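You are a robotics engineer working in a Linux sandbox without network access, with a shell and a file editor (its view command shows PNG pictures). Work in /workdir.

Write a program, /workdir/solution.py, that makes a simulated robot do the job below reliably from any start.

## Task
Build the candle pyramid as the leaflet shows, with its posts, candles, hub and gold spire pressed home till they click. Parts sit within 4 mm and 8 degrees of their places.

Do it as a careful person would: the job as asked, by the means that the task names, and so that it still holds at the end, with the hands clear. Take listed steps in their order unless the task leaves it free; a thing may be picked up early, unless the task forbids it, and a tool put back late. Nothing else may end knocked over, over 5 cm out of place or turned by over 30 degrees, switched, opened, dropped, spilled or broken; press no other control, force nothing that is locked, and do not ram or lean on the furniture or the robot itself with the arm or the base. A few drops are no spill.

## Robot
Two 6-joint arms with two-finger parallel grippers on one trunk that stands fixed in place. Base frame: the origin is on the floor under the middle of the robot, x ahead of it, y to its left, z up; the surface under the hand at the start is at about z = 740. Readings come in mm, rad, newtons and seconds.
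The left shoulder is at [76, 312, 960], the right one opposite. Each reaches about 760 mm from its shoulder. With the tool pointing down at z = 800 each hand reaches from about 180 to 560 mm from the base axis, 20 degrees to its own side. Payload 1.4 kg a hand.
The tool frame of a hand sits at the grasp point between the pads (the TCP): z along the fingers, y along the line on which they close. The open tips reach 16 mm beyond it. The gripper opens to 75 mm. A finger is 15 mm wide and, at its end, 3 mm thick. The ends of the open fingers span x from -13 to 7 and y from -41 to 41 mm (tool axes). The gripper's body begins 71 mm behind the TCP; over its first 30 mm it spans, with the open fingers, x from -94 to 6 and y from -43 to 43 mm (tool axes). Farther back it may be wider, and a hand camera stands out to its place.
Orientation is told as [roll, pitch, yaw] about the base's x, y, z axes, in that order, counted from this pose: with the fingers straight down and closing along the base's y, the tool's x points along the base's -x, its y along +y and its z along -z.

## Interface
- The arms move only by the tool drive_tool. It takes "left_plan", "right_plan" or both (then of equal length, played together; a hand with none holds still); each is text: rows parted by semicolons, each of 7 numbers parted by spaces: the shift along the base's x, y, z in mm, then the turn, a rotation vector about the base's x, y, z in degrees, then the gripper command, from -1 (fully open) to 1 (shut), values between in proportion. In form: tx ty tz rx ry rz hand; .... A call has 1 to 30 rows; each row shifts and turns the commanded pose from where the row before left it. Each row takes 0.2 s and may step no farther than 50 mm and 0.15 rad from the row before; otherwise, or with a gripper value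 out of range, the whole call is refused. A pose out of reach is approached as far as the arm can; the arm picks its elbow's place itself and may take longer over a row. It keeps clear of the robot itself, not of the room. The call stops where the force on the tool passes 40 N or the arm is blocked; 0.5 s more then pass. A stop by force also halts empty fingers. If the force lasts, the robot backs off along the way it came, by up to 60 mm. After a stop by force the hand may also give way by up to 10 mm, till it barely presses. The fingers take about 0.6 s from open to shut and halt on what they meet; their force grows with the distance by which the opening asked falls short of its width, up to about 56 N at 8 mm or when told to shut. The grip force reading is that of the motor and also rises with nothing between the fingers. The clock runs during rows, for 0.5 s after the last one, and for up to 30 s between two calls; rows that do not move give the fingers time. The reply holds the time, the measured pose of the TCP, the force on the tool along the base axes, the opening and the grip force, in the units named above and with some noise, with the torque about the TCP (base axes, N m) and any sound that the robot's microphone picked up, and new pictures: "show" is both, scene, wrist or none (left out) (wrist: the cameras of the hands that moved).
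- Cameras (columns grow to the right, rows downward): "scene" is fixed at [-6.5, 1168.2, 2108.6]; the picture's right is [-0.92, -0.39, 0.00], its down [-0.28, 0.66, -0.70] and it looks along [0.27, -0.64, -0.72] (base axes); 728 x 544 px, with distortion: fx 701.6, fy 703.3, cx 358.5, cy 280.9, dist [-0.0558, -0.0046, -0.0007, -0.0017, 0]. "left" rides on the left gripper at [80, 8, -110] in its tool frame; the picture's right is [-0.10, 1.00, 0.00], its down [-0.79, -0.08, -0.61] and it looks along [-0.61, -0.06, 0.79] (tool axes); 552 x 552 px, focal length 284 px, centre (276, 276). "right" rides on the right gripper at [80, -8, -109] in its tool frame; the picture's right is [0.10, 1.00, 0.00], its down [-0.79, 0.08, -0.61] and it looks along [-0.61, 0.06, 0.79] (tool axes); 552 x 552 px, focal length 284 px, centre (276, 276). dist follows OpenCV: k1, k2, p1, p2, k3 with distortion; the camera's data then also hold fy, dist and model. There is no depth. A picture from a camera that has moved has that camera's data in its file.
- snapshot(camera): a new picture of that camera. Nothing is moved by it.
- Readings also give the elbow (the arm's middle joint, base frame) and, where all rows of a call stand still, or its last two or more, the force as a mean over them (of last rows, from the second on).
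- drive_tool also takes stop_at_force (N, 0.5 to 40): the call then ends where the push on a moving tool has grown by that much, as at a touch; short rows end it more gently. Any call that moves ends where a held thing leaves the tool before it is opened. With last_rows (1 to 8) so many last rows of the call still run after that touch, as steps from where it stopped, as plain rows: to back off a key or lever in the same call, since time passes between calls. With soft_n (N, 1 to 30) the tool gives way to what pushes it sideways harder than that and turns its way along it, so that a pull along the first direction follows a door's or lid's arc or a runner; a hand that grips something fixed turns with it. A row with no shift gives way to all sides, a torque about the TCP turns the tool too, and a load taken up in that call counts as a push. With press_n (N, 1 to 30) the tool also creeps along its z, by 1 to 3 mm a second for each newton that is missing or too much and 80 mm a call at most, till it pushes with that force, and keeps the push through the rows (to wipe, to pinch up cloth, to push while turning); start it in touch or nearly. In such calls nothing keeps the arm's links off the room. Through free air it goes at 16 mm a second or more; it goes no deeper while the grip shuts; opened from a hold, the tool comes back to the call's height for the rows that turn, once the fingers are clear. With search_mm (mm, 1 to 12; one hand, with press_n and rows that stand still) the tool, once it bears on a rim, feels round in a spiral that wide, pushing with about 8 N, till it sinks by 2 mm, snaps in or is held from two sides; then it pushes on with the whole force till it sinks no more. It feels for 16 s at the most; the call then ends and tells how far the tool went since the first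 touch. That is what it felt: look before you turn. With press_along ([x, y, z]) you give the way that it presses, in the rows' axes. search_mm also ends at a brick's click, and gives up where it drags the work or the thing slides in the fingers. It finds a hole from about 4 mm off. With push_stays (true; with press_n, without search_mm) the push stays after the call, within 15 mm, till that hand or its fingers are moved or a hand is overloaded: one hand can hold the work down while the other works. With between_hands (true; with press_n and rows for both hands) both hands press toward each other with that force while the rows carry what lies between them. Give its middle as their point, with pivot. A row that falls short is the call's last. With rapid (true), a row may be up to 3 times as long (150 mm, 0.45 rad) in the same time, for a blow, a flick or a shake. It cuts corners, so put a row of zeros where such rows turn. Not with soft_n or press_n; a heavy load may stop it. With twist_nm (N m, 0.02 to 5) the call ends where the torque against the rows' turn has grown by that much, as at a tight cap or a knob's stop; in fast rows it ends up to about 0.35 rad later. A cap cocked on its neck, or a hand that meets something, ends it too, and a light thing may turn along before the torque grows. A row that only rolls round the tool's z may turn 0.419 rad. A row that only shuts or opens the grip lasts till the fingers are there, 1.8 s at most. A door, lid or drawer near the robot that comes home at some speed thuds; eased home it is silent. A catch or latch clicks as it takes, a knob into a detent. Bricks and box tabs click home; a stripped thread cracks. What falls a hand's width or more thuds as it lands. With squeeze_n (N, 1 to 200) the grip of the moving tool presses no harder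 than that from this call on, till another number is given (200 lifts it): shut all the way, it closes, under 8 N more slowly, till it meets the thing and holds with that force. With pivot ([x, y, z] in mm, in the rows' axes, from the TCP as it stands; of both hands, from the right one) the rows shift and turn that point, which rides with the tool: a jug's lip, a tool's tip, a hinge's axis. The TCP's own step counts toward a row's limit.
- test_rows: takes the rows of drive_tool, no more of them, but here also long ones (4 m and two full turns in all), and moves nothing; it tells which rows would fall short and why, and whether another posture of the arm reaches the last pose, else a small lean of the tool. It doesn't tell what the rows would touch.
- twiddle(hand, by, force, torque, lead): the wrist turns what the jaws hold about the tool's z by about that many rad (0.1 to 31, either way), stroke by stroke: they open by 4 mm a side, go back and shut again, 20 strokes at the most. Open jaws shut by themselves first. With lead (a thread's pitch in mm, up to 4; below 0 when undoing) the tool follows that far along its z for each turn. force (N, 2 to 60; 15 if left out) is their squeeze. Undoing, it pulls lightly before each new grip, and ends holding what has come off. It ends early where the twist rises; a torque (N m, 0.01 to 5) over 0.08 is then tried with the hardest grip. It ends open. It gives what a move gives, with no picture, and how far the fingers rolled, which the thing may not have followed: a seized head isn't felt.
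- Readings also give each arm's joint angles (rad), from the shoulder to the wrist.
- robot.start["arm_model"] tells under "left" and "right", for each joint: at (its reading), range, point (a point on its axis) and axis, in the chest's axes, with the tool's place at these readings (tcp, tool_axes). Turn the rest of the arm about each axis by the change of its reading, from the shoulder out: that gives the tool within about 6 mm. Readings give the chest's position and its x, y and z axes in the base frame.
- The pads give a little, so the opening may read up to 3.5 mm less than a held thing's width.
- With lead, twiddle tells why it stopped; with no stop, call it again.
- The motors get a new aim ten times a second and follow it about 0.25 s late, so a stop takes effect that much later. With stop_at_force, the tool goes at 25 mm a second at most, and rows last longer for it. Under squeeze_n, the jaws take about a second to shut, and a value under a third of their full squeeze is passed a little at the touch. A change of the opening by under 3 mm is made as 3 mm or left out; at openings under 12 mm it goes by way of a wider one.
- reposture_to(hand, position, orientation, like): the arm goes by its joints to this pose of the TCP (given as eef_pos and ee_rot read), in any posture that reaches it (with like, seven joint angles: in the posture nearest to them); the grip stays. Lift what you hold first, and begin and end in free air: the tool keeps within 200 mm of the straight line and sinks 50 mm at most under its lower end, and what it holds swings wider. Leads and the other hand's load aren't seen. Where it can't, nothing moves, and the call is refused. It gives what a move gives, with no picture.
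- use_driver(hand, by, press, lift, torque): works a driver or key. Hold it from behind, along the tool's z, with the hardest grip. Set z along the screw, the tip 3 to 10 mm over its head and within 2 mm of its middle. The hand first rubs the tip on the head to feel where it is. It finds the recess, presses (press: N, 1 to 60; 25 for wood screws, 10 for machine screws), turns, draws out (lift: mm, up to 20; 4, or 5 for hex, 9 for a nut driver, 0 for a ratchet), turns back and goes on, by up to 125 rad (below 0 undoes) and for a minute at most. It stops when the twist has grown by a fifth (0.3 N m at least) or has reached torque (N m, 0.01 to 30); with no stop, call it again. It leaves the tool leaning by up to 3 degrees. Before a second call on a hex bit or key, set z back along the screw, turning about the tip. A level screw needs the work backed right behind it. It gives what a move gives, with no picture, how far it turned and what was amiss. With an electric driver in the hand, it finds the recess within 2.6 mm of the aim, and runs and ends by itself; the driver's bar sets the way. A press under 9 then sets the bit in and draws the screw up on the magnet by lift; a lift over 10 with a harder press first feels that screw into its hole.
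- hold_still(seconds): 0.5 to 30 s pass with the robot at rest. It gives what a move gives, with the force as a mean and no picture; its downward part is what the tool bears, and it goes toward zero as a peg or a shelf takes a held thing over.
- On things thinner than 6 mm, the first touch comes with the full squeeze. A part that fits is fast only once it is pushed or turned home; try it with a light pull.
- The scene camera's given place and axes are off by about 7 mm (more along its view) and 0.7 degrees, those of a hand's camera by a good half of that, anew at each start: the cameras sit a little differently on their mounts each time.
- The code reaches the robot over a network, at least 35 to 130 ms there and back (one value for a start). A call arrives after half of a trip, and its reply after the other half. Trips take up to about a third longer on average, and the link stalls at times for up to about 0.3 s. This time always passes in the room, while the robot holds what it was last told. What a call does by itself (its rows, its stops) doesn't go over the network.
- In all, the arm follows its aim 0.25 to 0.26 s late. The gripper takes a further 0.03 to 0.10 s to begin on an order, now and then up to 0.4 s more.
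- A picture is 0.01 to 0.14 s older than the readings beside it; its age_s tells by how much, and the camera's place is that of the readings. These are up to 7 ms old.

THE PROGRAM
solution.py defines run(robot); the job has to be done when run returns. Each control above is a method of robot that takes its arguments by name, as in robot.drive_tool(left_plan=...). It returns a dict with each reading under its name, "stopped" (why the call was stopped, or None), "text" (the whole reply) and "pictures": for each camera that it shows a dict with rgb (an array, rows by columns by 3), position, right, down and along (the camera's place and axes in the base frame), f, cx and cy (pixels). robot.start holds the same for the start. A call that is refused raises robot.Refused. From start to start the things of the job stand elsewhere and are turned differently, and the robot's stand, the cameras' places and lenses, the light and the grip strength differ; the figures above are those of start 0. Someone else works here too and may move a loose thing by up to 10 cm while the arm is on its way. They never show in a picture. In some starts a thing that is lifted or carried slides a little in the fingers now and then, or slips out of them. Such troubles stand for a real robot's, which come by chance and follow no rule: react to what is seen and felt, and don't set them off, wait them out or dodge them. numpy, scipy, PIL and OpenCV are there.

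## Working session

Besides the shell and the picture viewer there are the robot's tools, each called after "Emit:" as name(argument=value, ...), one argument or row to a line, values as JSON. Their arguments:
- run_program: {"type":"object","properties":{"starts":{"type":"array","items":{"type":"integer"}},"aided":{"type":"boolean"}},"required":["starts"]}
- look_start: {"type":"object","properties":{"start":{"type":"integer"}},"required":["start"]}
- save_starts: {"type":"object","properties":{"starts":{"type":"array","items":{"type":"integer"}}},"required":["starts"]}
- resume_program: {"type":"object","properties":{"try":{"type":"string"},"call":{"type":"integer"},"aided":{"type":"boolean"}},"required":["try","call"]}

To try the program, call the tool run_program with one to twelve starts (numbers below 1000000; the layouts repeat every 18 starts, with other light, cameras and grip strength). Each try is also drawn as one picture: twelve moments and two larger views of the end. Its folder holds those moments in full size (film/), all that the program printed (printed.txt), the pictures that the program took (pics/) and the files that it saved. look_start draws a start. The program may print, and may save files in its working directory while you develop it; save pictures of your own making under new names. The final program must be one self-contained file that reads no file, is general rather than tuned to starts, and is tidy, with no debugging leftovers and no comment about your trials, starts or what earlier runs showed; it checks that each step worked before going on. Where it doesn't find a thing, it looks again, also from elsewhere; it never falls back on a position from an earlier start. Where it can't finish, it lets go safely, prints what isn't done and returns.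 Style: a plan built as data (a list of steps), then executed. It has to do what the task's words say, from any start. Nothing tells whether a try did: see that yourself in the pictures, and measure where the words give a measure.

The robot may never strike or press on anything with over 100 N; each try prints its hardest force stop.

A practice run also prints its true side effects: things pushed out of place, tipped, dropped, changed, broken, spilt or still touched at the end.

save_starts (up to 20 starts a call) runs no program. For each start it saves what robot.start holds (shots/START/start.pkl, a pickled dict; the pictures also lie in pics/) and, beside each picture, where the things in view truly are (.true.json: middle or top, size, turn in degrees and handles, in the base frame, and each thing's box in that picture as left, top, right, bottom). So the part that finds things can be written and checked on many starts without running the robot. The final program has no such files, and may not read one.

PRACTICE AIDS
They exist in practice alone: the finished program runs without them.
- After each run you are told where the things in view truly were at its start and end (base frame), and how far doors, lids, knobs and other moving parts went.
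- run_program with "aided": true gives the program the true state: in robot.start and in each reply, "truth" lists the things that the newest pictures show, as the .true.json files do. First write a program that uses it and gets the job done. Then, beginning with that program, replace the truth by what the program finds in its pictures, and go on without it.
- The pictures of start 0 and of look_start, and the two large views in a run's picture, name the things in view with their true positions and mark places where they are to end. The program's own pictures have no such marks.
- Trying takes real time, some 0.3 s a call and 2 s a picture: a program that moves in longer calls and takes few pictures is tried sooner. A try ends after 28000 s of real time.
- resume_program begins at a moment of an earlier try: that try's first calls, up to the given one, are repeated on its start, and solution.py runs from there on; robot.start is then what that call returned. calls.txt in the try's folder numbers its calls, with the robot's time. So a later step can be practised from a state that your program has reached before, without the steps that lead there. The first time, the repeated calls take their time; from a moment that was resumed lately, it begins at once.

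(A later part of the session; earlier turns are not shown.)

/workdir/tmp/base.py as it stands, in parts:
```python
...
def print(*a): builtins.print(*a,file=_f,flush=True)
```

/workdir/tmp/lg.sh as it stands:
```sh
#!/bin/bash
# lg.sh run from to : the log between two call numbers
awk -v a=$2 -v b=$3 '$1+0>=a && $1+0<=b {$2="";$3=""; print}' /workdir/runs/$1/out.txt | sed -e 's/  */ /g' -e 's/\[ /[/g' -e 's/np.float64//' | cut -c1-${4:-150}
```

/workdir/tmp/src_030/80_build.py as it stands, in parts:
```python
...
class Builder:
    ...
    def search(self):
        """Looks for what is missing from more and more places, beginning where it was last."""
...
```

View /workdir/tmp/a.jpg

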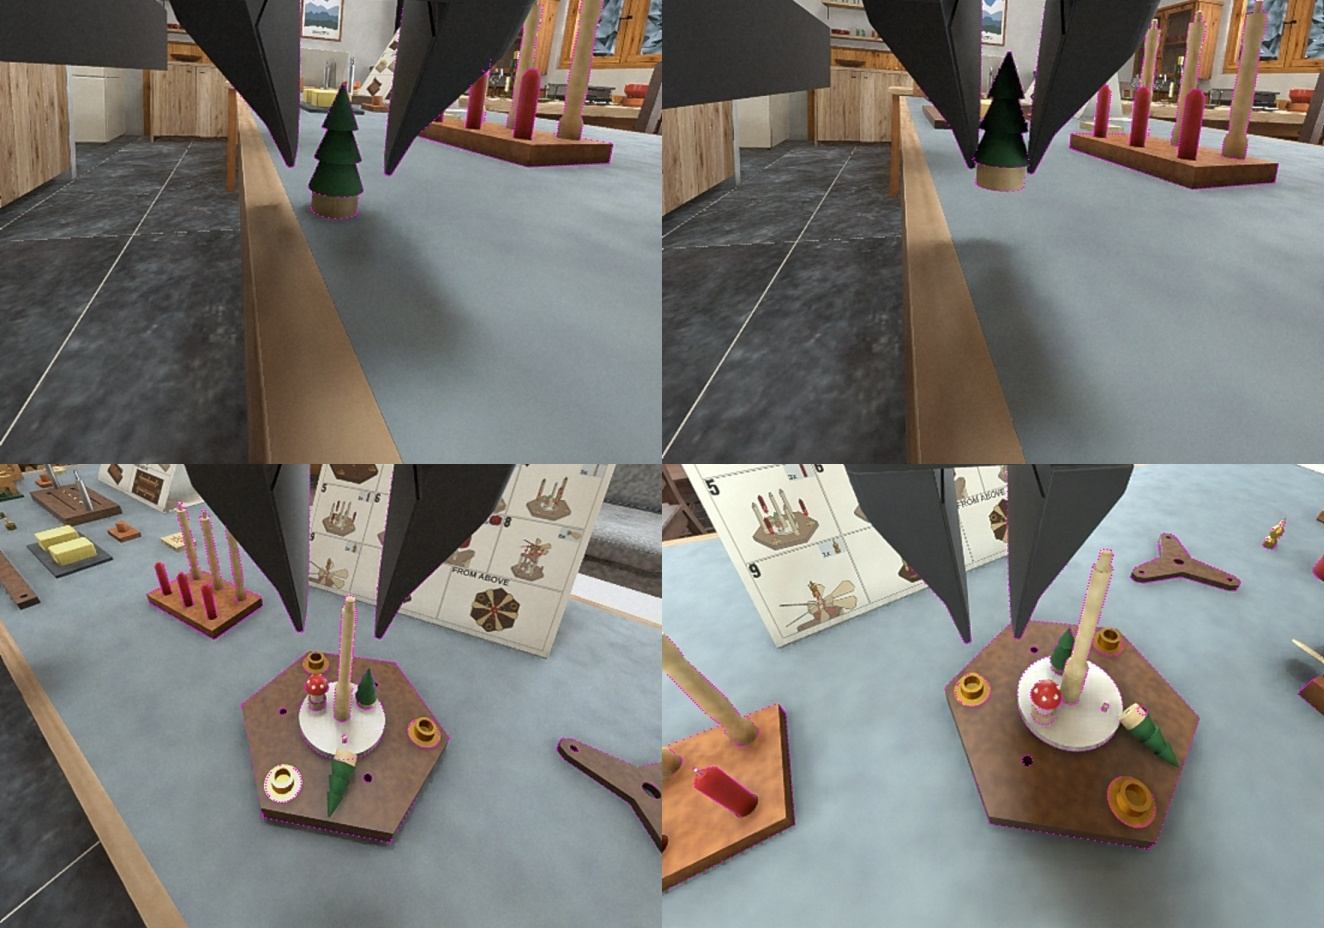

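```bash
cd /workdir && cat > tmp/z8.py <<'E'
import re, glob, sys, numpy as np
np.set_printoptions(precision=1, suppress=True)
for d in sorted(glob.glob('/workdir/runs/' + sys.argv[1] + '*')):
    cur = None; out = []
    for l in open(d + '/out.txt'):
        if ' pick ' in l:
            cur = [] if sys.argv[2] in l else None
            if cur is not None: out.append(cur)
        m = re.search(r'hand \[([^]]*)\]', l)
        if m and cur is not None: cur.append(np.float64(m[1].split()))
    print(d[-3:], ' | '.join('%s %d %s' % (c[0][::2], len(c), (c[-1] - c[0])[::2]) for c in out if c))
E
python tmp/z8.py 030 fir; python tmp/z8.py 026 fir;  python tmp/z8.py 030 turntable
```

```text
200 [ 9.8 20.1] 6 [-0.2  0.2] | [ 8.5 19.6] 4 [ 0.1 -0.1]
201 [ 8.  20.4] 3 [-0.   0.1] | [11.  18.6] 1 [0. 0.]
202 [ 8.7 19.8] 4 [ 0.1 -0.1] | [ 7.4 20.5] 4 [ 0.2 -0.1]
203 
204 [ 8.  20.4] 4 [ 0.1 -0.3] | [ 8.3 20.4] 4 [ 0.1 -0. ]
205 [ 8.6 19.1] 3 [-0.   0.1] | [ 6.4 20.4] 3 [ 0.  -0.2]
206 [ 6.8 19.6] 4 [ 0.3 -0.3] | [ 7.9 20.6] 4 [0.  0.1]
207 [ 8.5 21.5] 5 [-0.   0.1] | [ 9.9 20. ] 5 [-0.  0.]
208 [ 8.8 20.5] 3 [-0.  -0.1] | [ 7.6 19.6] 4 [ 0.5 -0.7]
209 [ 7.9 19.7] 3 [ 0.1 -0.2] | [ 9.4 20.6] 4 [ 0.1 -0. ]
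210 [ 8.5 20.1] 4 [ 0.2 -0.1] | [ 7.1 20.2] 5 [ 0.1 -0.3]
211 [ 8.9 20.4] 6 [-0.   0.2] | [ 7.1 20.9] 3 [ 0.1 -0.1]
100 [ 9.3 19.3] 3 [-0.1  0. ] | [ 9.6 19.3] 4 [ 0.4 -0.7]
101 [ 9.9 19.8] 4 [ 0.1 -0.2] | [ 6.6 20.1] 5 [ 0.1 -0. ]
102 [ 7.6 19.8] 5 [ 0.1 -0. ] | [ 7.4 19.6] 4 [ 0.  -0.1]
103 [ 7.7 20.9] 3 [-0.  0.] | [ 9.2 19.1] 4 [ 0.1 -0.2]
104 [ 7.6 18.8] 5 [ 0.1 -0. ] | [ 7.6 18.8] 4 [ 0.1 -0.4]
105 [ 8.  20.3] 1 [0. 0.] | [10.2 20.7] 4 [ 0.1 -0. ] | [ 7.3 20.3] 3 [-0.  -0.1]
106 [ 9.5 19. ] 5 [ 0.5 -0.6] | [ 8.1 19.8] 3 [ 0.1 -0.3]
107 [ 8.7 20.1] 4 [ 0.1 -0.1] | [ 8.3 18.2] 5 [ 0.5 -0.7]
109 [ 6.8 20.1] 4 [ 0.1 -0.2] | [ 7.8 19.3] 3 [0. 0.]
110 [ 7.8 19.4] 5 [ 0.1 -0.2] | [10.5 19.1] 5 [ 0.  -0.1]
200 [66.4 77.5] 4 [ 0.2 -0.6]
201 [56.9 84.4] 5 [ 0.2 -0.3]
202 [55.2 84.5] 5 [ 0.2 -0.5]
203 [64.8 76.9] 7 [ 0.4 -0.1]
204 [56.7 83.7] 4 [ 0.1 -0.3]
205 [55.4 85.3] 4 [ 0.1 -0.4]
206 [65.  77.7] 4 [ 0.2 -0.4]
207 [71.  71.3] 5 [ 0.2 -0.9]
208 [66.4 77.8] 4 [ 0.2 -1. ]
209 [56.  84.8] 3 [ 0.1 -0.5]
210 [65.6 77.7] 5 [ 0.1 -0.5]
211 [64.5 78.2] 5 [ 0.1 -0.8]
```

```bash
cd /workdir && bash tmp/lg.sh 030_start210 422 516 140 | grep -v "best_spin\|seating\|search" | sed -e 's/line <[^>]*> err/l/' -e 's/look right/L/' | head -120
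```

```text
422 CHECKPOINT before step 14 call 422 real 2627 s
422 === STEP 14 fit the vane
422 fit fit the vane
422 misfit 499.30 aside -171.94 high 57.3 deg, clicks 7
422 aim fit the vane
422 turn_rotor -1.07 0.19
422 pick right vane <-0.6 0.0 18.8 p50 h0>
422 reach right vane <-0.6 0.0 18.8 p50 h0> 24.00
423 travel right <360.8 -276.0 828.6 p47 h-14> [-0.97 1.09 -0.61] q3 2.71
424 L vane 0.67/45 base 0.79/61
425 l [0.02 0.45 0.17] F [0. 1. 0.9]
426 L vane 0.66/53 base 0.71/51
427 l [-0.57 -0.43 -0.9 ] F [0. 0.1 0.3]
428 grip 0.00 gap 9.0 F [-0.33 0.47 2.15]
429 l [0.87 -0.61 -0.24] F [0.3 0.2 -0.8]
430 L vane 0.64/30 base 0.75/60 hand [12.97 -0.12 12.82]
431 travel right <523.1 -49.4 994.8 p42 h41> [-0.16 -0.52 3.15] q3 1.19
432 L vane 0.57/32 hub 0.87/163 OFF [0.12 -0.86 41.95] tilt 6.9 hand [13.03 -0.06 12.78]
432 enter 15.50 -1 11
434 L vane 0.63/30 hub 0.82/160 base 0.83/34 OFF [1.18 -0.65 20.26] tilt 7.0 hand [13.13 -0.12 12.68]
436 L vane 0.53/33 hub 0.83/164 base 0.79/36 OFF [0.7 -0.62 19.08] tilt 7.0 hand [13.42 -0.29 12.74]
438 L vane 0.55/37 hub 0.78/157 base 0.84/24 OFF [3.02 -1.94 21.2 ] tilt 6.4 hand [13.39 -0.21 12.67]
440 L vane 0.56/30 hub 0.82/161 base 0.82/34 OFF [0.62 -0.62 18. ] tilt 8.0 hand [13.44 -0.31 12.59]
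441 l [2.23 0.84 5.71] F [0.7 -0.1 0.5] OFF [3.3 -1.6 17.16] tilt 7.3
443 L vane 0.60/30 hub 0.84/157 base 0.83/35 OFF [1.21 -0.52 16.88] tilt 7.6 hand [13.62 -0.36 12.61]
445 L vane 0.51/35 hub 0.83/153 base 0.83/33 OFF [1.71 -0.1 16.69] tilt 7.5 hand [13.48 -0.23 12.54]
447 L vane 0.53/36 hub 0.84/150 base 0.81/33 OFF [0.49 -0.07 17.52] tilt 7.6 hand [13.32 -0.17 12.48]
448 l [2.31 1.93 5.31] F [0.4 1.2 3.9] OFF [3.96 -0.34 16.76] tilt 6.8
450 L vane 0.52/33 hub 0.84/151 base 0.84/31 OFF [1.41 -0.14 16.93] tilt 7.4 hand [13.21 -0.11 12.41]
452 L vane 0.57/31 hub 0.83/158 base 0.83/34 OFF [0.85 -0.19 17.05] tilt 8.0 hand [13.24 -0.03 12.48]
454 L vane 0.58/33 hub 0.84/154 base 0.82/33 OFF [0.31 -0.43 17.01] tilt 8.0 hand [13.36 -0.07 12.63]
455 l [1.67 1.3 5.07] F [0.8 -0.8 3.6] OFF [2.73 -0.62 16.54] tilt 7.5
457 L vane 0.59/34 hub 0.85/148 base 0.83/33 OFF [1.08 -0.17 16.17] tilt 7.8 hand [13.55 -0.05 12.85]
459 L vane 0.59/35 hub 0.83/151 base 0.82/32 OFF [-0.27 0.03 17.53] tilt 8.4 hand [13.53 -0.07 12.93]
460 l [1.04 0.52 4.43] F [0.3 -1. 4. ] OFF [1.08 -0.29 15.9 ] tilt 8.0
462 L vane 0.55/32 hub 0.85/146 base 0.84/30 OFF [0.77 -0.1 16.29] tilt 8.3 hand [13.36 -0.08 12.87]
464 L vane 0.56/34 hub 0.85/152 base 0.84/29 OFF [0.05 0.04 16.65] tilt 8.6 hand [13.25 -0.05 12.86]
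466 L vane 0.53/34 hub 0.83/161 base 0.83/29 OFF [1.21 -0.38 16.16] tilt 8.2 hand [13.07 -0.11 12.68]
468 L vane 0.59/34 hub 0.83/153 base 0.85/31 OFF [-0.56 0.09 17.14] tilt 8.6 hand [12.94 -0.03 12.65]
469 l [1.24 1.18 5.06] F [0.7 -0.4 2.2] OFF [1.33 0.1 16.54] tilt 8.4
471 L vane 0.55/31 hub 0.84/149 base 0.85/32 OFF [-0.75 0.04 17.68] tilt 8.1 hand [12.77 0.05 12.57]
473 L vane 0.54/35 hub 0.84/152 base 0.83/32 OFF [-1.18 0.03 18.18] tilt 8.1 hand [12.57 0.08 12.47]
474 l [2.21 1.79 4.12] F [-1. -0.5 3. ] OFF [2.13 -0.22 15.57] tilt 7.3
476 L vane 0.56/34 hub 0.83/150 base 0.84/32 OFF [-1.27 0.17 17.82] tilt 7.8 hand [12.59 0.09 12.55]
477 !! heard: pop, pop, pop
478 L vane 0.55/33 hub 0.81/161 base 0.84/27 OFF [-0.7 -0.64 17.8 ] tilt 8.3 hand [12.78 0.02 12.64]
479 l [1.13 0.53 5.37] F [0.6 -0.2 3.1] OFF [0.7 -1.1 16.85] tilt 8.0
481 mend hub ((0.8333172508035726), 157) <510.5 -60.7 921.5 p2 h-23>
481 L vane 0.57/27 hub 0.83/157 base 0.86/22 OFF [-0.21 -0.2 15.32] tilt 8.5 hand [12.78 -0.12 12.51]
483 mend hub ((0.8436253408894092), 147) <510.0 -61.0 928.4 p2 h-24>
483 L vane 0.59/27 hub 0.84/147 base 0.85/11 OFF [-1.42 0.14 15.1 ] tilt 9.5 hand [13.1 -0.26 12.22]
484 l [0.09 0.13 3.45] F [1.9 1.5 0.3] OFF [-1.25 0.16 14.95] tilt 9.5
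486 L vane 0.56/25 hub 0.84/156 OFF [-4.29 0.86 16.84] tilt 10.0 hand [13.32 -0.24 12.23]
488 mend hub ((0.10299024609555478), 166) <510.9 -59.2 929.8 p3 h-25>
488 TROUBLE the hub does not show where it should
488 L vane 0.52/29 hub 0.10/166 OFF [0.28 3.4 18.43] tilt 10.6 hand [13.54 -0.24 12.22]
488 recover hub
489 relax F [-0.4 0.2 0. ] OFF [-0.27 3.83 18.07] tilt 10.8
490 l [-1.09 -0.83 -0.97] F [0.2 -0.6 -0.6] OFF [-26.21 9.68 67.15] tilt 11.1
491 travel right <425.7 -97.1 1043.2 p21 h28> [-4.34 -1.06 -0.33] q3 0.94
492 L base 0.68/151 hub 0.24/55 OFF [-125.9 40.23 75.22] tilt 28.9 hand [13.59 -0.23 12.04]
492 fit fit the vane
492 misfit 503.01 aside -188.54 high 45.4 deg, clicks 4
492 put_aside right
493 travel right <363.8 -277.1 821.9 p41 h-16> [-2.68 -1.2 0.08] q3 2.64
494 L vane 0.52/30 vane r 0.85/136 base 0.78/59 OFF [-2.79 -1.25 40.41] tilt 6.9 hand [13.69 -0.23 11.99]
494 enter 15.50 -1 11
496 L vane 0.49/36 vane r 0.83/127 base 0.72/57 OFF [3.27 0.3 22.73] tilt 5.9 hand [13.86 -0.19 12.09]
498 L vane 0.48/33 vane r 0.84/125 base 0.73/60 OFF [3.75 1.08 22.69] tilt 5.7 hand [13.8 -0.14 12.14]
500 L vane 0.46/32 vane r 0.80/129 base 0.72/59 OFF [3.17 0.11 22.51] tilt 5.8 hand [13.79 -0.13 12.19]
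502 L vane 0.48/29 vane r 0.80/119 base 0.68/61 OFF [-1.69 -0.88 16.34] tilt 7.1 hand [13.87 -0.19 12.27]
503 l [0.09 0.31 0.56] F [-1.4 1.2 2.8] OFF [-1.67 -0.56 12.06] tilt 7.1
504 l [0.56 0.57 -2.49] F [1.2 -0.1 1.3] OFF [-1.36 0.46 6.58] tilt 2.3
504 sink -1
505 l [3.93 -0.13 2.7 ] F [-2.2 -0.9 6.2] OFF [3.3 1.51 3.76] tilt 1.2
506 l [5.77 -0.92 4.61] F [-2.2 -0.8 6.8] OFF [9.12 2.27 3.61] tilt 1.3
507 l [5.07 0.29 4.47] F [-2.1 -1.6 7.9] OFF [13.9 4.09 3.5 ] tilt 2.8
507 let_go right vane rack
508 relax F [-1.4 -0.3 2.5] OFF [14.83 3.24 3.9 ] tilt 2.9
509 grip 16.20 gap 15.7 F [-0.29 -0.1 0.72]
510 l [-0.59 0.69 -2.38] F [-1.2 -0.7 -1.3]
511 mend vane rack ((0.777496235294574), 125) <344.8 -386.8 740.0 p0 h-18>
511 mend vane ((0.5927937828771362), 34) <394.5 -280.5 766.5 p6 h-18>
511 L vane 0.59/34 base 0.77/64
511 TROUBLE the vane lay badly in the fingers
511 recover None
512 relax F [-0.7 0.4 0.2]
513 l [-1.54 -0.21 -1.98] F [0.7 -0.3 -1.1]
513 fit fit the vane
513 misfit 495.37 aside -188.92 high 49.3 deg, clicks 4
513 aim fit the vane
513 turn_rotor -1.03 0.19
513 stroke_plan (0.12 right <-4.8 -5.7 21.0 p44 h50> hub hub 0.21)
513 stroke right <-4.8 -5.7 21.0 p44 h50> hub hub 0.21
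513 reach right hub <-4.8 -5.7 21.0 p44 h50> 71.00
514 travel right <502.8 -64.2 997.0 p41 h20> [-2.2 0.08 -2.78] q3 1.36
515 mend hub ((0.15750058178435508), 141) <509.4 -62.0 929.9 p2 h-29>
515 TROUBLE the hub does not show where it should
515 L hub 0.16/141 base 0.88/27
515 recover hub
516 relax F [1. 0.6 0.4]
```

```bash
cd /workdir; wc -l src/*.py; cat src/00_head.py src/10_solid.py src/15_colours.py src/20_shapes.py
```

```text
  105 src/00_head.py
  108 src/10_solid.py
   19 src/15_colours.py
  123 src/20_shapes.py
  150 src/30_view.py
  140 src/40_arm.py
  204 src/50_world.py
   58 src/55_find.py
  167 src/60_sight.py
  199 src/65_moves.py
   83 src/70_grips.py
  113 src/75_seat.py
  436 src/80_build.py
   32 src/90_plan.py
   28 src/95_run.py
 1965 total
"""Builds the candle pyramid of the leaflet with two arms.

Every part is a small solid model that is fitted to the edges in the hand cameras' pictures. One
Kalman filter holds the places of all parts and the errors of both arms. The job is the list PLAN:
each step finds its part, picks it, sets it in its seat and checks that it sits.
Lengths are in mm, angles in rad unless a name says otherwise, poses are 4 x 4 matrices.
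"""
from contextlib import suppress
from functools import cache

import cv2
import numpy as np
from scipy.linalg import block_diag
from scipy.spatial import ConvexHull, cKDTree

TABLE = 740.0
UP = np.array([0.0, 0.0, 1.0])
DEG = np.pi / 180
HANDS = ("left", "right")
OTHER_HAND = {"left": "right", "right": "left"}


# ---------------------------------------------------------------- poses

def turn(vector):
    return cv2.Rodrigues(np.asarray(vector, float))[0]


def turn_vector(R):
    skew = np.array([R[2, 1] - R[1, 2], R[0, 2] - R[2, 0], R[1, 0] - R[0, 1]]) / 2
    sine, cosine = np.linalg.norm(skew), (np.trace(R) - 1) / 2
    if sine < 1e-6:
        return skew if cosine > 0 else cv2.Rodrigues(np.array(R))[0].ravel()
    return skew * np.arctan2(sine, cosine) / sine


def pose(position=(0, 0, 0), R=None):
    T = np.eye(4)
    T[:3, 3] = position
    if R is not None:
        T[:3, :3] = R
    return T


def at(x, y, z, yaw=0.0):
    return pose((x, y, z), turn(UP * yaw))


def inverse(T):
    return pose(-T[:3, :3].T @ T[:3, 3], T[:3, :3].T)


def carry(T, points):
    return np.asarray(points, float) @ T[:3, :3].T + T[:3, 3]


def shifted(T, shift):
    return pose(T[:3, 3] + shift, T[:3, :3])


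def nudge(six):
    """The pose of a small shift (first three) and turn (last three)."""
    return pose(six[:3], turn(six[3:]))


def gap_between(A, B):
    """Shift and turn from pose A to pose B, in the base frame's axes."""
    return np.r_[B[:3, 3] - A[:3, 3], turn_vector(B[:3, :3] @ A[:3, :3].T)]


def moved(T, six):
    return pose(T[:3, 3] + six[:3], turn(six[3:]) @ T[:3, :3])


def adjoint(T):
    """Takes a small shift and turn, told in the frame T, to the frame that T is told in."""
    R = T[:3, :3]
    return np.block([[R, np.cross(T[:3, 3], R.T).T], [np.zeros((3, 3)), R]])


def tool_at(position, pitch, yaw=0.0, roll=0.0):
    """A tool pose; with no pitch the fingers point down, with a negative one forward."""
    return pose(position, turn(UP * yaw) @ turn((0, pitch, 0)) @ turn((roll, 0, 0)) @ np.diag([-1.0, 1.0, -1.0]))


def bearing(way):
    return np.arctan2(way[1], way[0])


def heading(T):
    return bearing(T[:2, 0])


def wrap(angle, period=2 * np.pi):
    return (angle + period / 2) % period - period / 2


def ring(radius, count, first=0.0):
    angles = first + 2 * np.pi * np.arange(count) / count
    return radius * np.c_[np.cos(angles), np.sin(angles)]


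def unit(vectors):
    return vectors / np.maximum(np.linalg.norm(vectors, axis=-1, keepdims=True), 1e-9)


# ---------------------------------------------------------------- solid models

ROOM, CLOTH, WALNUT, CHERRY, MAPLE, BRASS, RED, GREEN, WHITE, HOLE, STEEL, GRIPPER = range(12)
FACES = 26


class Solid:
    """Convex pieces that rays are cast at, with points along the edges that may show in a picture.

    On an angular solid the creases between its own faces show, too.
    """

    def __init__(self, angular=False):
        self.angular, self.volume = angular, 0.0
        self.planes, self.corners, self.materials = [], [], []
        self.points, self.tangents, self.cones, self.skin = [], [], [], []

    def piece(self, material, corners):
        corners = np.asarray(corners, float)
        hull = ConvexHull(corners)
        planes = np.unique(hull.equations.round(5), axis=0)
        self.skin += list(corners[hull.simplices])
        self.volume += hull.volume
        self.planes.append(planes[np.arange(FACES) % len(planes)])
        low, high = corners.min(0), corners.max(0)
        self.corners.append([np.where([k & 1, k & 2, k & 4], high, low) for k in range(8)])
        self.materials.append(material)
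        return self

    def line(self, a, b):
        a, b = np.asarray(a, float), np.asarray(b, float)
        length = np.linalg.norm(b - a)
        count = int(max(2, round(length / (2.5 if length < 40 else 5))))
        self.points += [a + (b - a) * (k + 0.5) / count for k in range(count)]
        self.tangents += [(b - a) / length] * count

    def slab(self, material, bottom, top):
        """A convex body between two like outlines."""
        self.piece(material, np.vstack([bottom, top]))
        for k in range(len(bottom)):
            self.line(bottom[k - 1], bottom[k])
            self.line(top[k - 1], top[k])
            if np.linalg.norm(np.subtract(top[k], bottom[k])) > 4:
                self.line(bottom[k], top[k])
        return self

    def prism(self, material, outline, low, high, place=np.eye(4)):
        bottom, top = (carry(place, np.c_[outline, [z] * len(outline)]) for z in (low, high))
        return self.slab(material, bottom, top)

    def block(self, material, x, y, z, place=np.eye(4)):
        outline = [(x[0], y[0]), (x[1], y[0]), (x[1], y[1]), (x[0], y[1])]
        return self.prism(material, outline, z[0], z[1], place)

    def lathe(self, material, profile, centre=(0, 0)):
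        """A turned body; the profile lists (height, radius) from below."""
        middle = np.r_[centre, 0.0]
        for (z0, r0), (z1, r1) in zip(profile, profile[1:]):
            if z1 <= z0:
                continue
            sides = 24 if max(r0, r1) > 14 else 12
            rims = [np.c_[ring(r * (1 + 3.3 / sides ** 2), sides), [z] * sides] for z, r in ((z0, r0), (z1, r1))]
            self.piece(material, np.vstack(rims) + middle)
            count = int(max(1, round((z1 - z0) / 2.5)))
            if z1 - z0 > 1.4:
                self.cones += [(*centre, z0 + (z1 - z0) * s, r0 + (r1 - r0) * s, (r1 - r0) / (z1 - z0))
                               for s in (np.arange(count) + 0.5) / count]
        for z, r in profile:
            around = ring(1.0, int(np.clip(2.4 * r, 10, 64)))
            self.points += list(middle + np.c_[r * around, [z] * len(around)])
            self.tangents += list(np.c_[-around[:, 1], around[:, 0], 0 * around[:, 0]])
        return self

    def hole(self, radius, height, centre=(0, 0)):
        return self.lathe(HOLE, [(height - 0.1, radius), (height + 0.05, radius)], centre)

    def slot(self, place):
        return self.block(HOLE, (-5.2, 5.2), (-2.65, 2.65), (-0.1, 0.05), place)

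    def done(self, grain=3.0):
        """Packs the lists, and covers the surface with points about a grain apart."""
        for name in ("planes", "corners", "materials", "points", "tangents", "cones"):
            setattr(self, name, np.array(getattr(self, name)))
        skin = []
        for a, b, c in self.skin:
            count = int(max(np.linalg.norm([b - a, c - b, a - c], axis=1)) / grain * 1.5) + 1
            high, low = np.tril_indices(count + 1)
            skin.append(a + np.outer(high / count, b - a) + np.outer(low / count, c - b))
        skin = np.vstack(skin)
        self.skin = skin[np.unique((skin // grain) @ (1, 1e3, 1e6), return_index=True)[1]]
        return self

    def edges(self, eye):
        """Points and directions of the sharp edges and of the outlines as seen from the eye."""
        if not len(self.cones):
            return self.points, self.tangents
        x, y, z, r, slope = self.cones.T
        toward = np.arctan2(eye[1] - y, eye[0] - x)
        cosine = (r + slope * (eye[2] - z)) / np.hypot(eye[0] - x, eye[1] - y)
        points, tangents = [self.points], [self.tangents]
        for side in (1, -1):
            angle = toward + side * np.arccos(np.clip(cosine, -1, 1))
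            c, s, shows = np.cos(angle), np.sin(angle), np.abs(cosine) < 1
            points.append(np.c_[x + r * c, y + r * s, z][shows])
            tangents.append(unit(np.c_[slope * c, slope * s, np.ones_like(c)])[shows])
        return np.vstack(points), np.vstack(tangents)



# For each material: weight, mean and spread of its usual (redness, yellowness, brightness) in light and shade.
COLOURS = {
    ROOM: [(0.6, (0.04, 0.02, -0.3), (0.08, 0.08, 0.6)), (0.4, (0.25, 0.27, -0.2), (0.25, 0.25, 0.6))],
    CLOTH: [(0.9, (0.0, 0.0, -0.05), (0.03, 0.035, 0.27)), (0.12, (0.2, 0.2, -0.2), (0.35, 0.35, 0.7))],
    WALNUT: [(0.5, (0.31, 0.22, -0.35), (0.05, 0.06, 0.2)), (0.45, (0.37, 0.29, -0.8), (0.06, 0.07, 0.45)),
             (0.08, (0.13, 0.07, 0.0), (0.07, 0.06, 0.35))],
    CHERRY: [(0.6, (0.44, 0.38, -0.25), (0.05, 0.07, 0.2)), (0.4, (0.52, 0.5, -0.9), (0.07, 0.09, 0.35))],
    MAPLE: [(0.5, (0.16, 0.28, 0.19), (0.05, 0.06, 0.18)), (0.45, (0.28, 0.39, -0.35), (0.06, 0.07, 0.27)),
            (0.05, (0.08, 0.12, 0.45), (0.05, 0.06, 0.15))],
    BRASS: [(0.55, (0.35, 0.81, -0.4), (0.1, 0.2, 0.38)), (0.45, (0.59, 1.44, -1.2), (0.11, 0.26, 0.35))],
    RED: [(0.5, (0.85, 0.09, -0.6), (0.24, 0.06, 0.4)), (0.5, (1.23, 0.17, -1.04), (0.1, 0.08, 0.26))],
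    GREEN: [(1.0, (-0.42, 0.48, -0.89), (0.08, 0.09, 0.27))],
    WHITE: [(0.75, (0.07, 0.05, 0.39), (0.03, 0.04, 0.15)), (0.25, (0.09, 0.1, -0.2), (0.04, 0.05, 0.3))],
    HOLE: [(0.7, (0.4, 0.3, -1.75), (0.18, 0.18, 0.45)), (0.3, (1.38, 0.12, -2.0), (0.25, 0.1, 0.35))],
    STEEL: [(0.5, (0.12, 0.08, -0.2), (0.08, 0.08, 0.45)), (0.5, (0.37, 0.35, -0.86), (0.08, 0.13, 0.25))],
    GRIPPER: [(0.65, (0.09, 0.06, -1.04), (0.05, 0.05, 0.28)), (0.35, (0.06, 0.03, -0.4), (0.04, 0.05, 0.5))],
}


# ---------------------------------------------------------------- the kit

BASE_TOP, WASHER_TOP, DISC_TOP, POST_TOP, SHAFT_TOP, HUB_TOP = 19.6, 22.8, 7.6, 126.2, 149.7, 23.6
HOLES, CUPS, PEGS = ring(66.2, 3), ring(88.0, 3, 60 * DEG), ring(31.0, 3, 60 * DEG)
SLOT, RACK_TOP, RACK_SIDES, RACK_SLOTS = 20.0, 23.6, (-18.1, 49.7), 46 * (np.arange(6) - 2.5)


def base_solid():
    solid = Solid().prism(WALNUT, ring(115, 6), 0, BASE_TOP)
    for hole, cup in zip(HOLES, CUPS):
        solid.hole(4.1, BASE_TOP, hole)
        solid.lathe(BRASS, [(BASE_TOP, 16.3), (21.2, 16.3), (21.2, 10.3), (32.5, 10.3)], cup)
    return solid.lathe(BRASS, [(BASE_TOP, 8), (WASHER_TOP, 8)]).lathe(STEEL, [(WASHER_TOP, 2.5), (62, 2.5), (64, 1)])


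def turntable_solid():
    solid = Solid().lathe(WHITE, [(0, 46), (DISC_TOP, 46)])
    for peg in PEGS:
        solid.lathe(MAPLE, [(DISC_TOP, 2.3), (13.7, 2.3), (14.7, 1.3)], peg)
    return solid.lathe(MAPLE, [(DISC_TOP, 8.9), (51.5, 8.9), (57.8, 6.1), (SHAFT_TOP, 6.1), (SHAFT_TOP, 3.9),
                               (161, 3.9), (162, 2.9)])


def crown_solid():
    solid = Solid()
    outline = [(0, 0), (11.7, -20.2), (69.7, -11.7), (78.2, -5.4), (78.2, 5.4), (69.7, 11.7), (11.7, 20.2)]
    for k, hole in enumerate(HOLES):
        solid.prism(WALNUT, outline, 0, 10, at(0, 0, 0, k * 120 * DEG)).hole(3.8, 10, hole)
    return solid.hole(7.4, 10)


def hub_solid():
    solid = Solid().lathe(RED, [(0, 28.6), (HUB_TOP, 28.6)]).lathe(MAPLE, [(HUB_TOP, 2.9), (31, 2.9), (32, 1.9)])
    for k in range(6):
        solid.slot(at(0, 0, HUB_TOP, k * 60 * DEG) @ at(SLOT, 0, 0))
    return solid


def vane_solid():
    blade = [(16, -6.1), (74.5, -21), (85.7, -12), (85.7, 12), (74.5, 21), (16, 6.1)]
    solid = Solid(angular=True).block(MAPLE, (-5, 16.4), (-4.9, 4.9), (0, 15.3)).block(MAPLE, (-5, 5), (-2.2, 2.2), (-16.5, 0))
    return solid.prism(MAPLE, blade, -1, 1, pose((0, 0, 9.8), turn((34 * DEG, 0, 0))))


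def vane_rack_solid():
    solid = Solid(angular=True).block(CHERRY, RACK_SIDES, (-137.7, 137.7), (0, RACK_TOP))
    for y in RACK_SLOTS:
        solid.slot(at(0, y, RACK_TOP))
    return solid


def finger_solid(side):
    """A finger, by its cross sections: place along the tool, far and near edge, inner and outer face."""
    sections = [(16, -3.7, 6.5, 0, 2.8), (4, -14.8, 6.5, 0, 4.9), (-12, -29.2, 7, 0.8, 7.5), (-32, -46.7, 7, 1.9, 16),
                (-48, -52, 6.5, 1.5, 20), (-60, -94, 7, 2, 24), (-68, -94, 7, 2, 24)]
    rims = [np.array([(far, inner, z), (near, inner, z), (near, outer, z),
                      (far, inner + max(2, (outer - inner) * (0.6 if z > -50 else 1)), z)]) * (1, side, 1)
            for z, far, near, inner, outer in sections]
    solid = Solid()
    for k, pair in enumerate(zip(rims, rims[1:])):
        solid.slab(GRIPPER, *pair) if k < 3 else solid.piece(GRIPPER, np.vstack(pair))
    return solid


FINGERS = [finger_solid(side).done(4) for side in (1, -1)]
PALM = Solid().block(GRIPPER, (-80, 7), (-43, 43), (-88, -62)).lathe(GRIPPER, [(-260, 36), (-88, 30)], (-44, 0)).done(9)
CAMERA = Solid().block(GRIPPER, (66, 108), (-24, 24), (-142, -98)).block(GRIPPER, (0, 70), (-14, 14), (-142, -112)).done(8)


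WOOD = 6e-6     # newtons per cubic mm


class Kind:
    """A kind of thing.

    period: the turn about its axis after which it looks the same (0: any turn)
    holds: where the fingertips may lie on it, as (forward, height), the best first
    width: across the fingers; headings: from how many sides it can be gripped
    pitch: the least forward lean of the fingers at which a touch on its seat does not tip it in the grip
    rims: at which heights over its seat it may catch on its way down; play: how far aside it still goes in
    lean: by how much it is tipped forward, so that one edge of its foot goes in first
    click: whether it is pressed home; gentle: whether a drag on its seat would lever the posts out
    """

    def __init__(self, name, solid, period=0.0, holds=(), width=0.0, headings=36, pitch=0.0, rims=(0.0,), play=0.9,
                 lean=0.0, click=False, gentle=False):
        self.name, self.solid, self.period = name, solid.done(), period * DEG
        self.holds, self.width, self.headings, self.pitch = holds, width, headings, pitch * DEG
        self.rims, self.play, self.lean, self.click, self.gentle = rims, play, lean * DEG, click, gentle
        self.foot, self.weight = UP * solid.skin[:, 2].min(), WOOD * solid.volume
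        self.stands = self.foot[2] > -1


BASE = Kind("base", base_solid(), 120)
POST_RACK = Kind("post rack", Solid().block(CHERRY, (-51.9, 51.9), (-80, 80), (0, 17.9)), 360)
VANE_RACK = Kind("vane rack", vane_rack_solid(), 360)
TURNTABLE = Kind("turntable", turntable_solid(), 120, [(0, 85), (0, 100), (0, 120)], 12, rims=[42])
FIR = Kind("fir", Solid().lathe(MAPLE, [(0, 10.1), (9.8, 10.1)]).lathe(
    GREEN, [(9.8, 11.9), (22.8, 7.1), (22.8, 10.1), (35.8, 5), (35.8, 7.7), (54, 0.6)]), 0, [(0, 4.5)], 24, rims=[7])
TOADSTOOL = Kind("toadstool", Solid().lathe(MAPLE, [(0, 10.1), (9.6, 10.1)]).lathe(WHITE, [(9.6, 7), (27.6, 5.6)]).lathe(
    RED, [(27.6, 12.5), (32.6, 11.3), (37.7, 7.8), (41, 1)]), 0, [(0, 17)], 25, rims=[7])
POST = Kind("post", Solid().lathe(MAPLE, [
    (-9, 2.9), (-8, 3.9), (0, 3.9), (0, 9), (16.7, 9), (23.3, 6.2), (49, 7.6), (99, 6.1), (108.7, 7.4), (POST_TOP, 7.4),
    (POST_TOP, 3), (136, 3), (137, 2)]), 0, [(0, 55), (0, 72), (0, 102)], 15, rims=[9], click=True)
CANDLE = Kind("candle", Solid().lathe(RED, [(0, 6.8), (63.7, 6.8), (70, 3)]).lathe(STEEL, [(70, 0.7), (78, 0.7)]), 0, [(0, 32), (0, 44)], 13.6,
              rims=[11], click=True)
CROWN = Kind("crown plate", crown_solid(), 120, [(24, 1.5), (42, 1.5)], 34.5, 3, pitch=33, rims=[26.7, 10.8], gentle=True)
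HUB = Kind("hub", hub_solid(), 60, [(0, 5)], 57, rims=[12], click=True, gentle=True)
VANE = Kind("vane", vane_solid(), 360, [(8.5, 3.5)], 10, 1, rims=[15.5], play=0.55, lean=5, gentle=True)
SPIRE = Kind("spire", Solid().lathe(BRASS, [
    (0, 7.6), (10.4, 7.6), (15, 4.4), (22, 7.6), (27.7, 7.9), (32.2, 5.2), (34.6, 2.9), (48.7, 1)]), 0, [(0, 19)], 15.6,
    rims=[9.5], click=True, gentle=True)

# Where the open fingers can straddle a seated vane to turn the rotor; the degrees till they touch it, and till it follows.
STRADDLES = {Kind("vane", vane_solid(), 360, [(6, 6)], 10, 1): (7, 15),
             Kind("vane", vane_solid(), 360, [(-68, -5)], 35, 1): (2.5, 6.5)}

IN_SLOT = pose((0, 0, 1), turn((0, 2 * DEG, 0)))      # a vane stands a little proud of its slot, and droops
RACKS = {POST_RACK: [(POST, at(30, y, 17.9)) for y in (-55, 0, 55)] + [(CANDLE, at(-30, y, 6)) for y in (-55, 0, 55)],
         VANE_RACK: [(VANE, at(0, y, RACK_TOP) @ IN_SLOT) for y in RACK_SLOTS]}
LOOSE = [BASE, VANE_RACK, POST_RACK, CROWN, TURNTABLE, HUB, FIR, FIR, TOADSTOOL, SPIRE]
```

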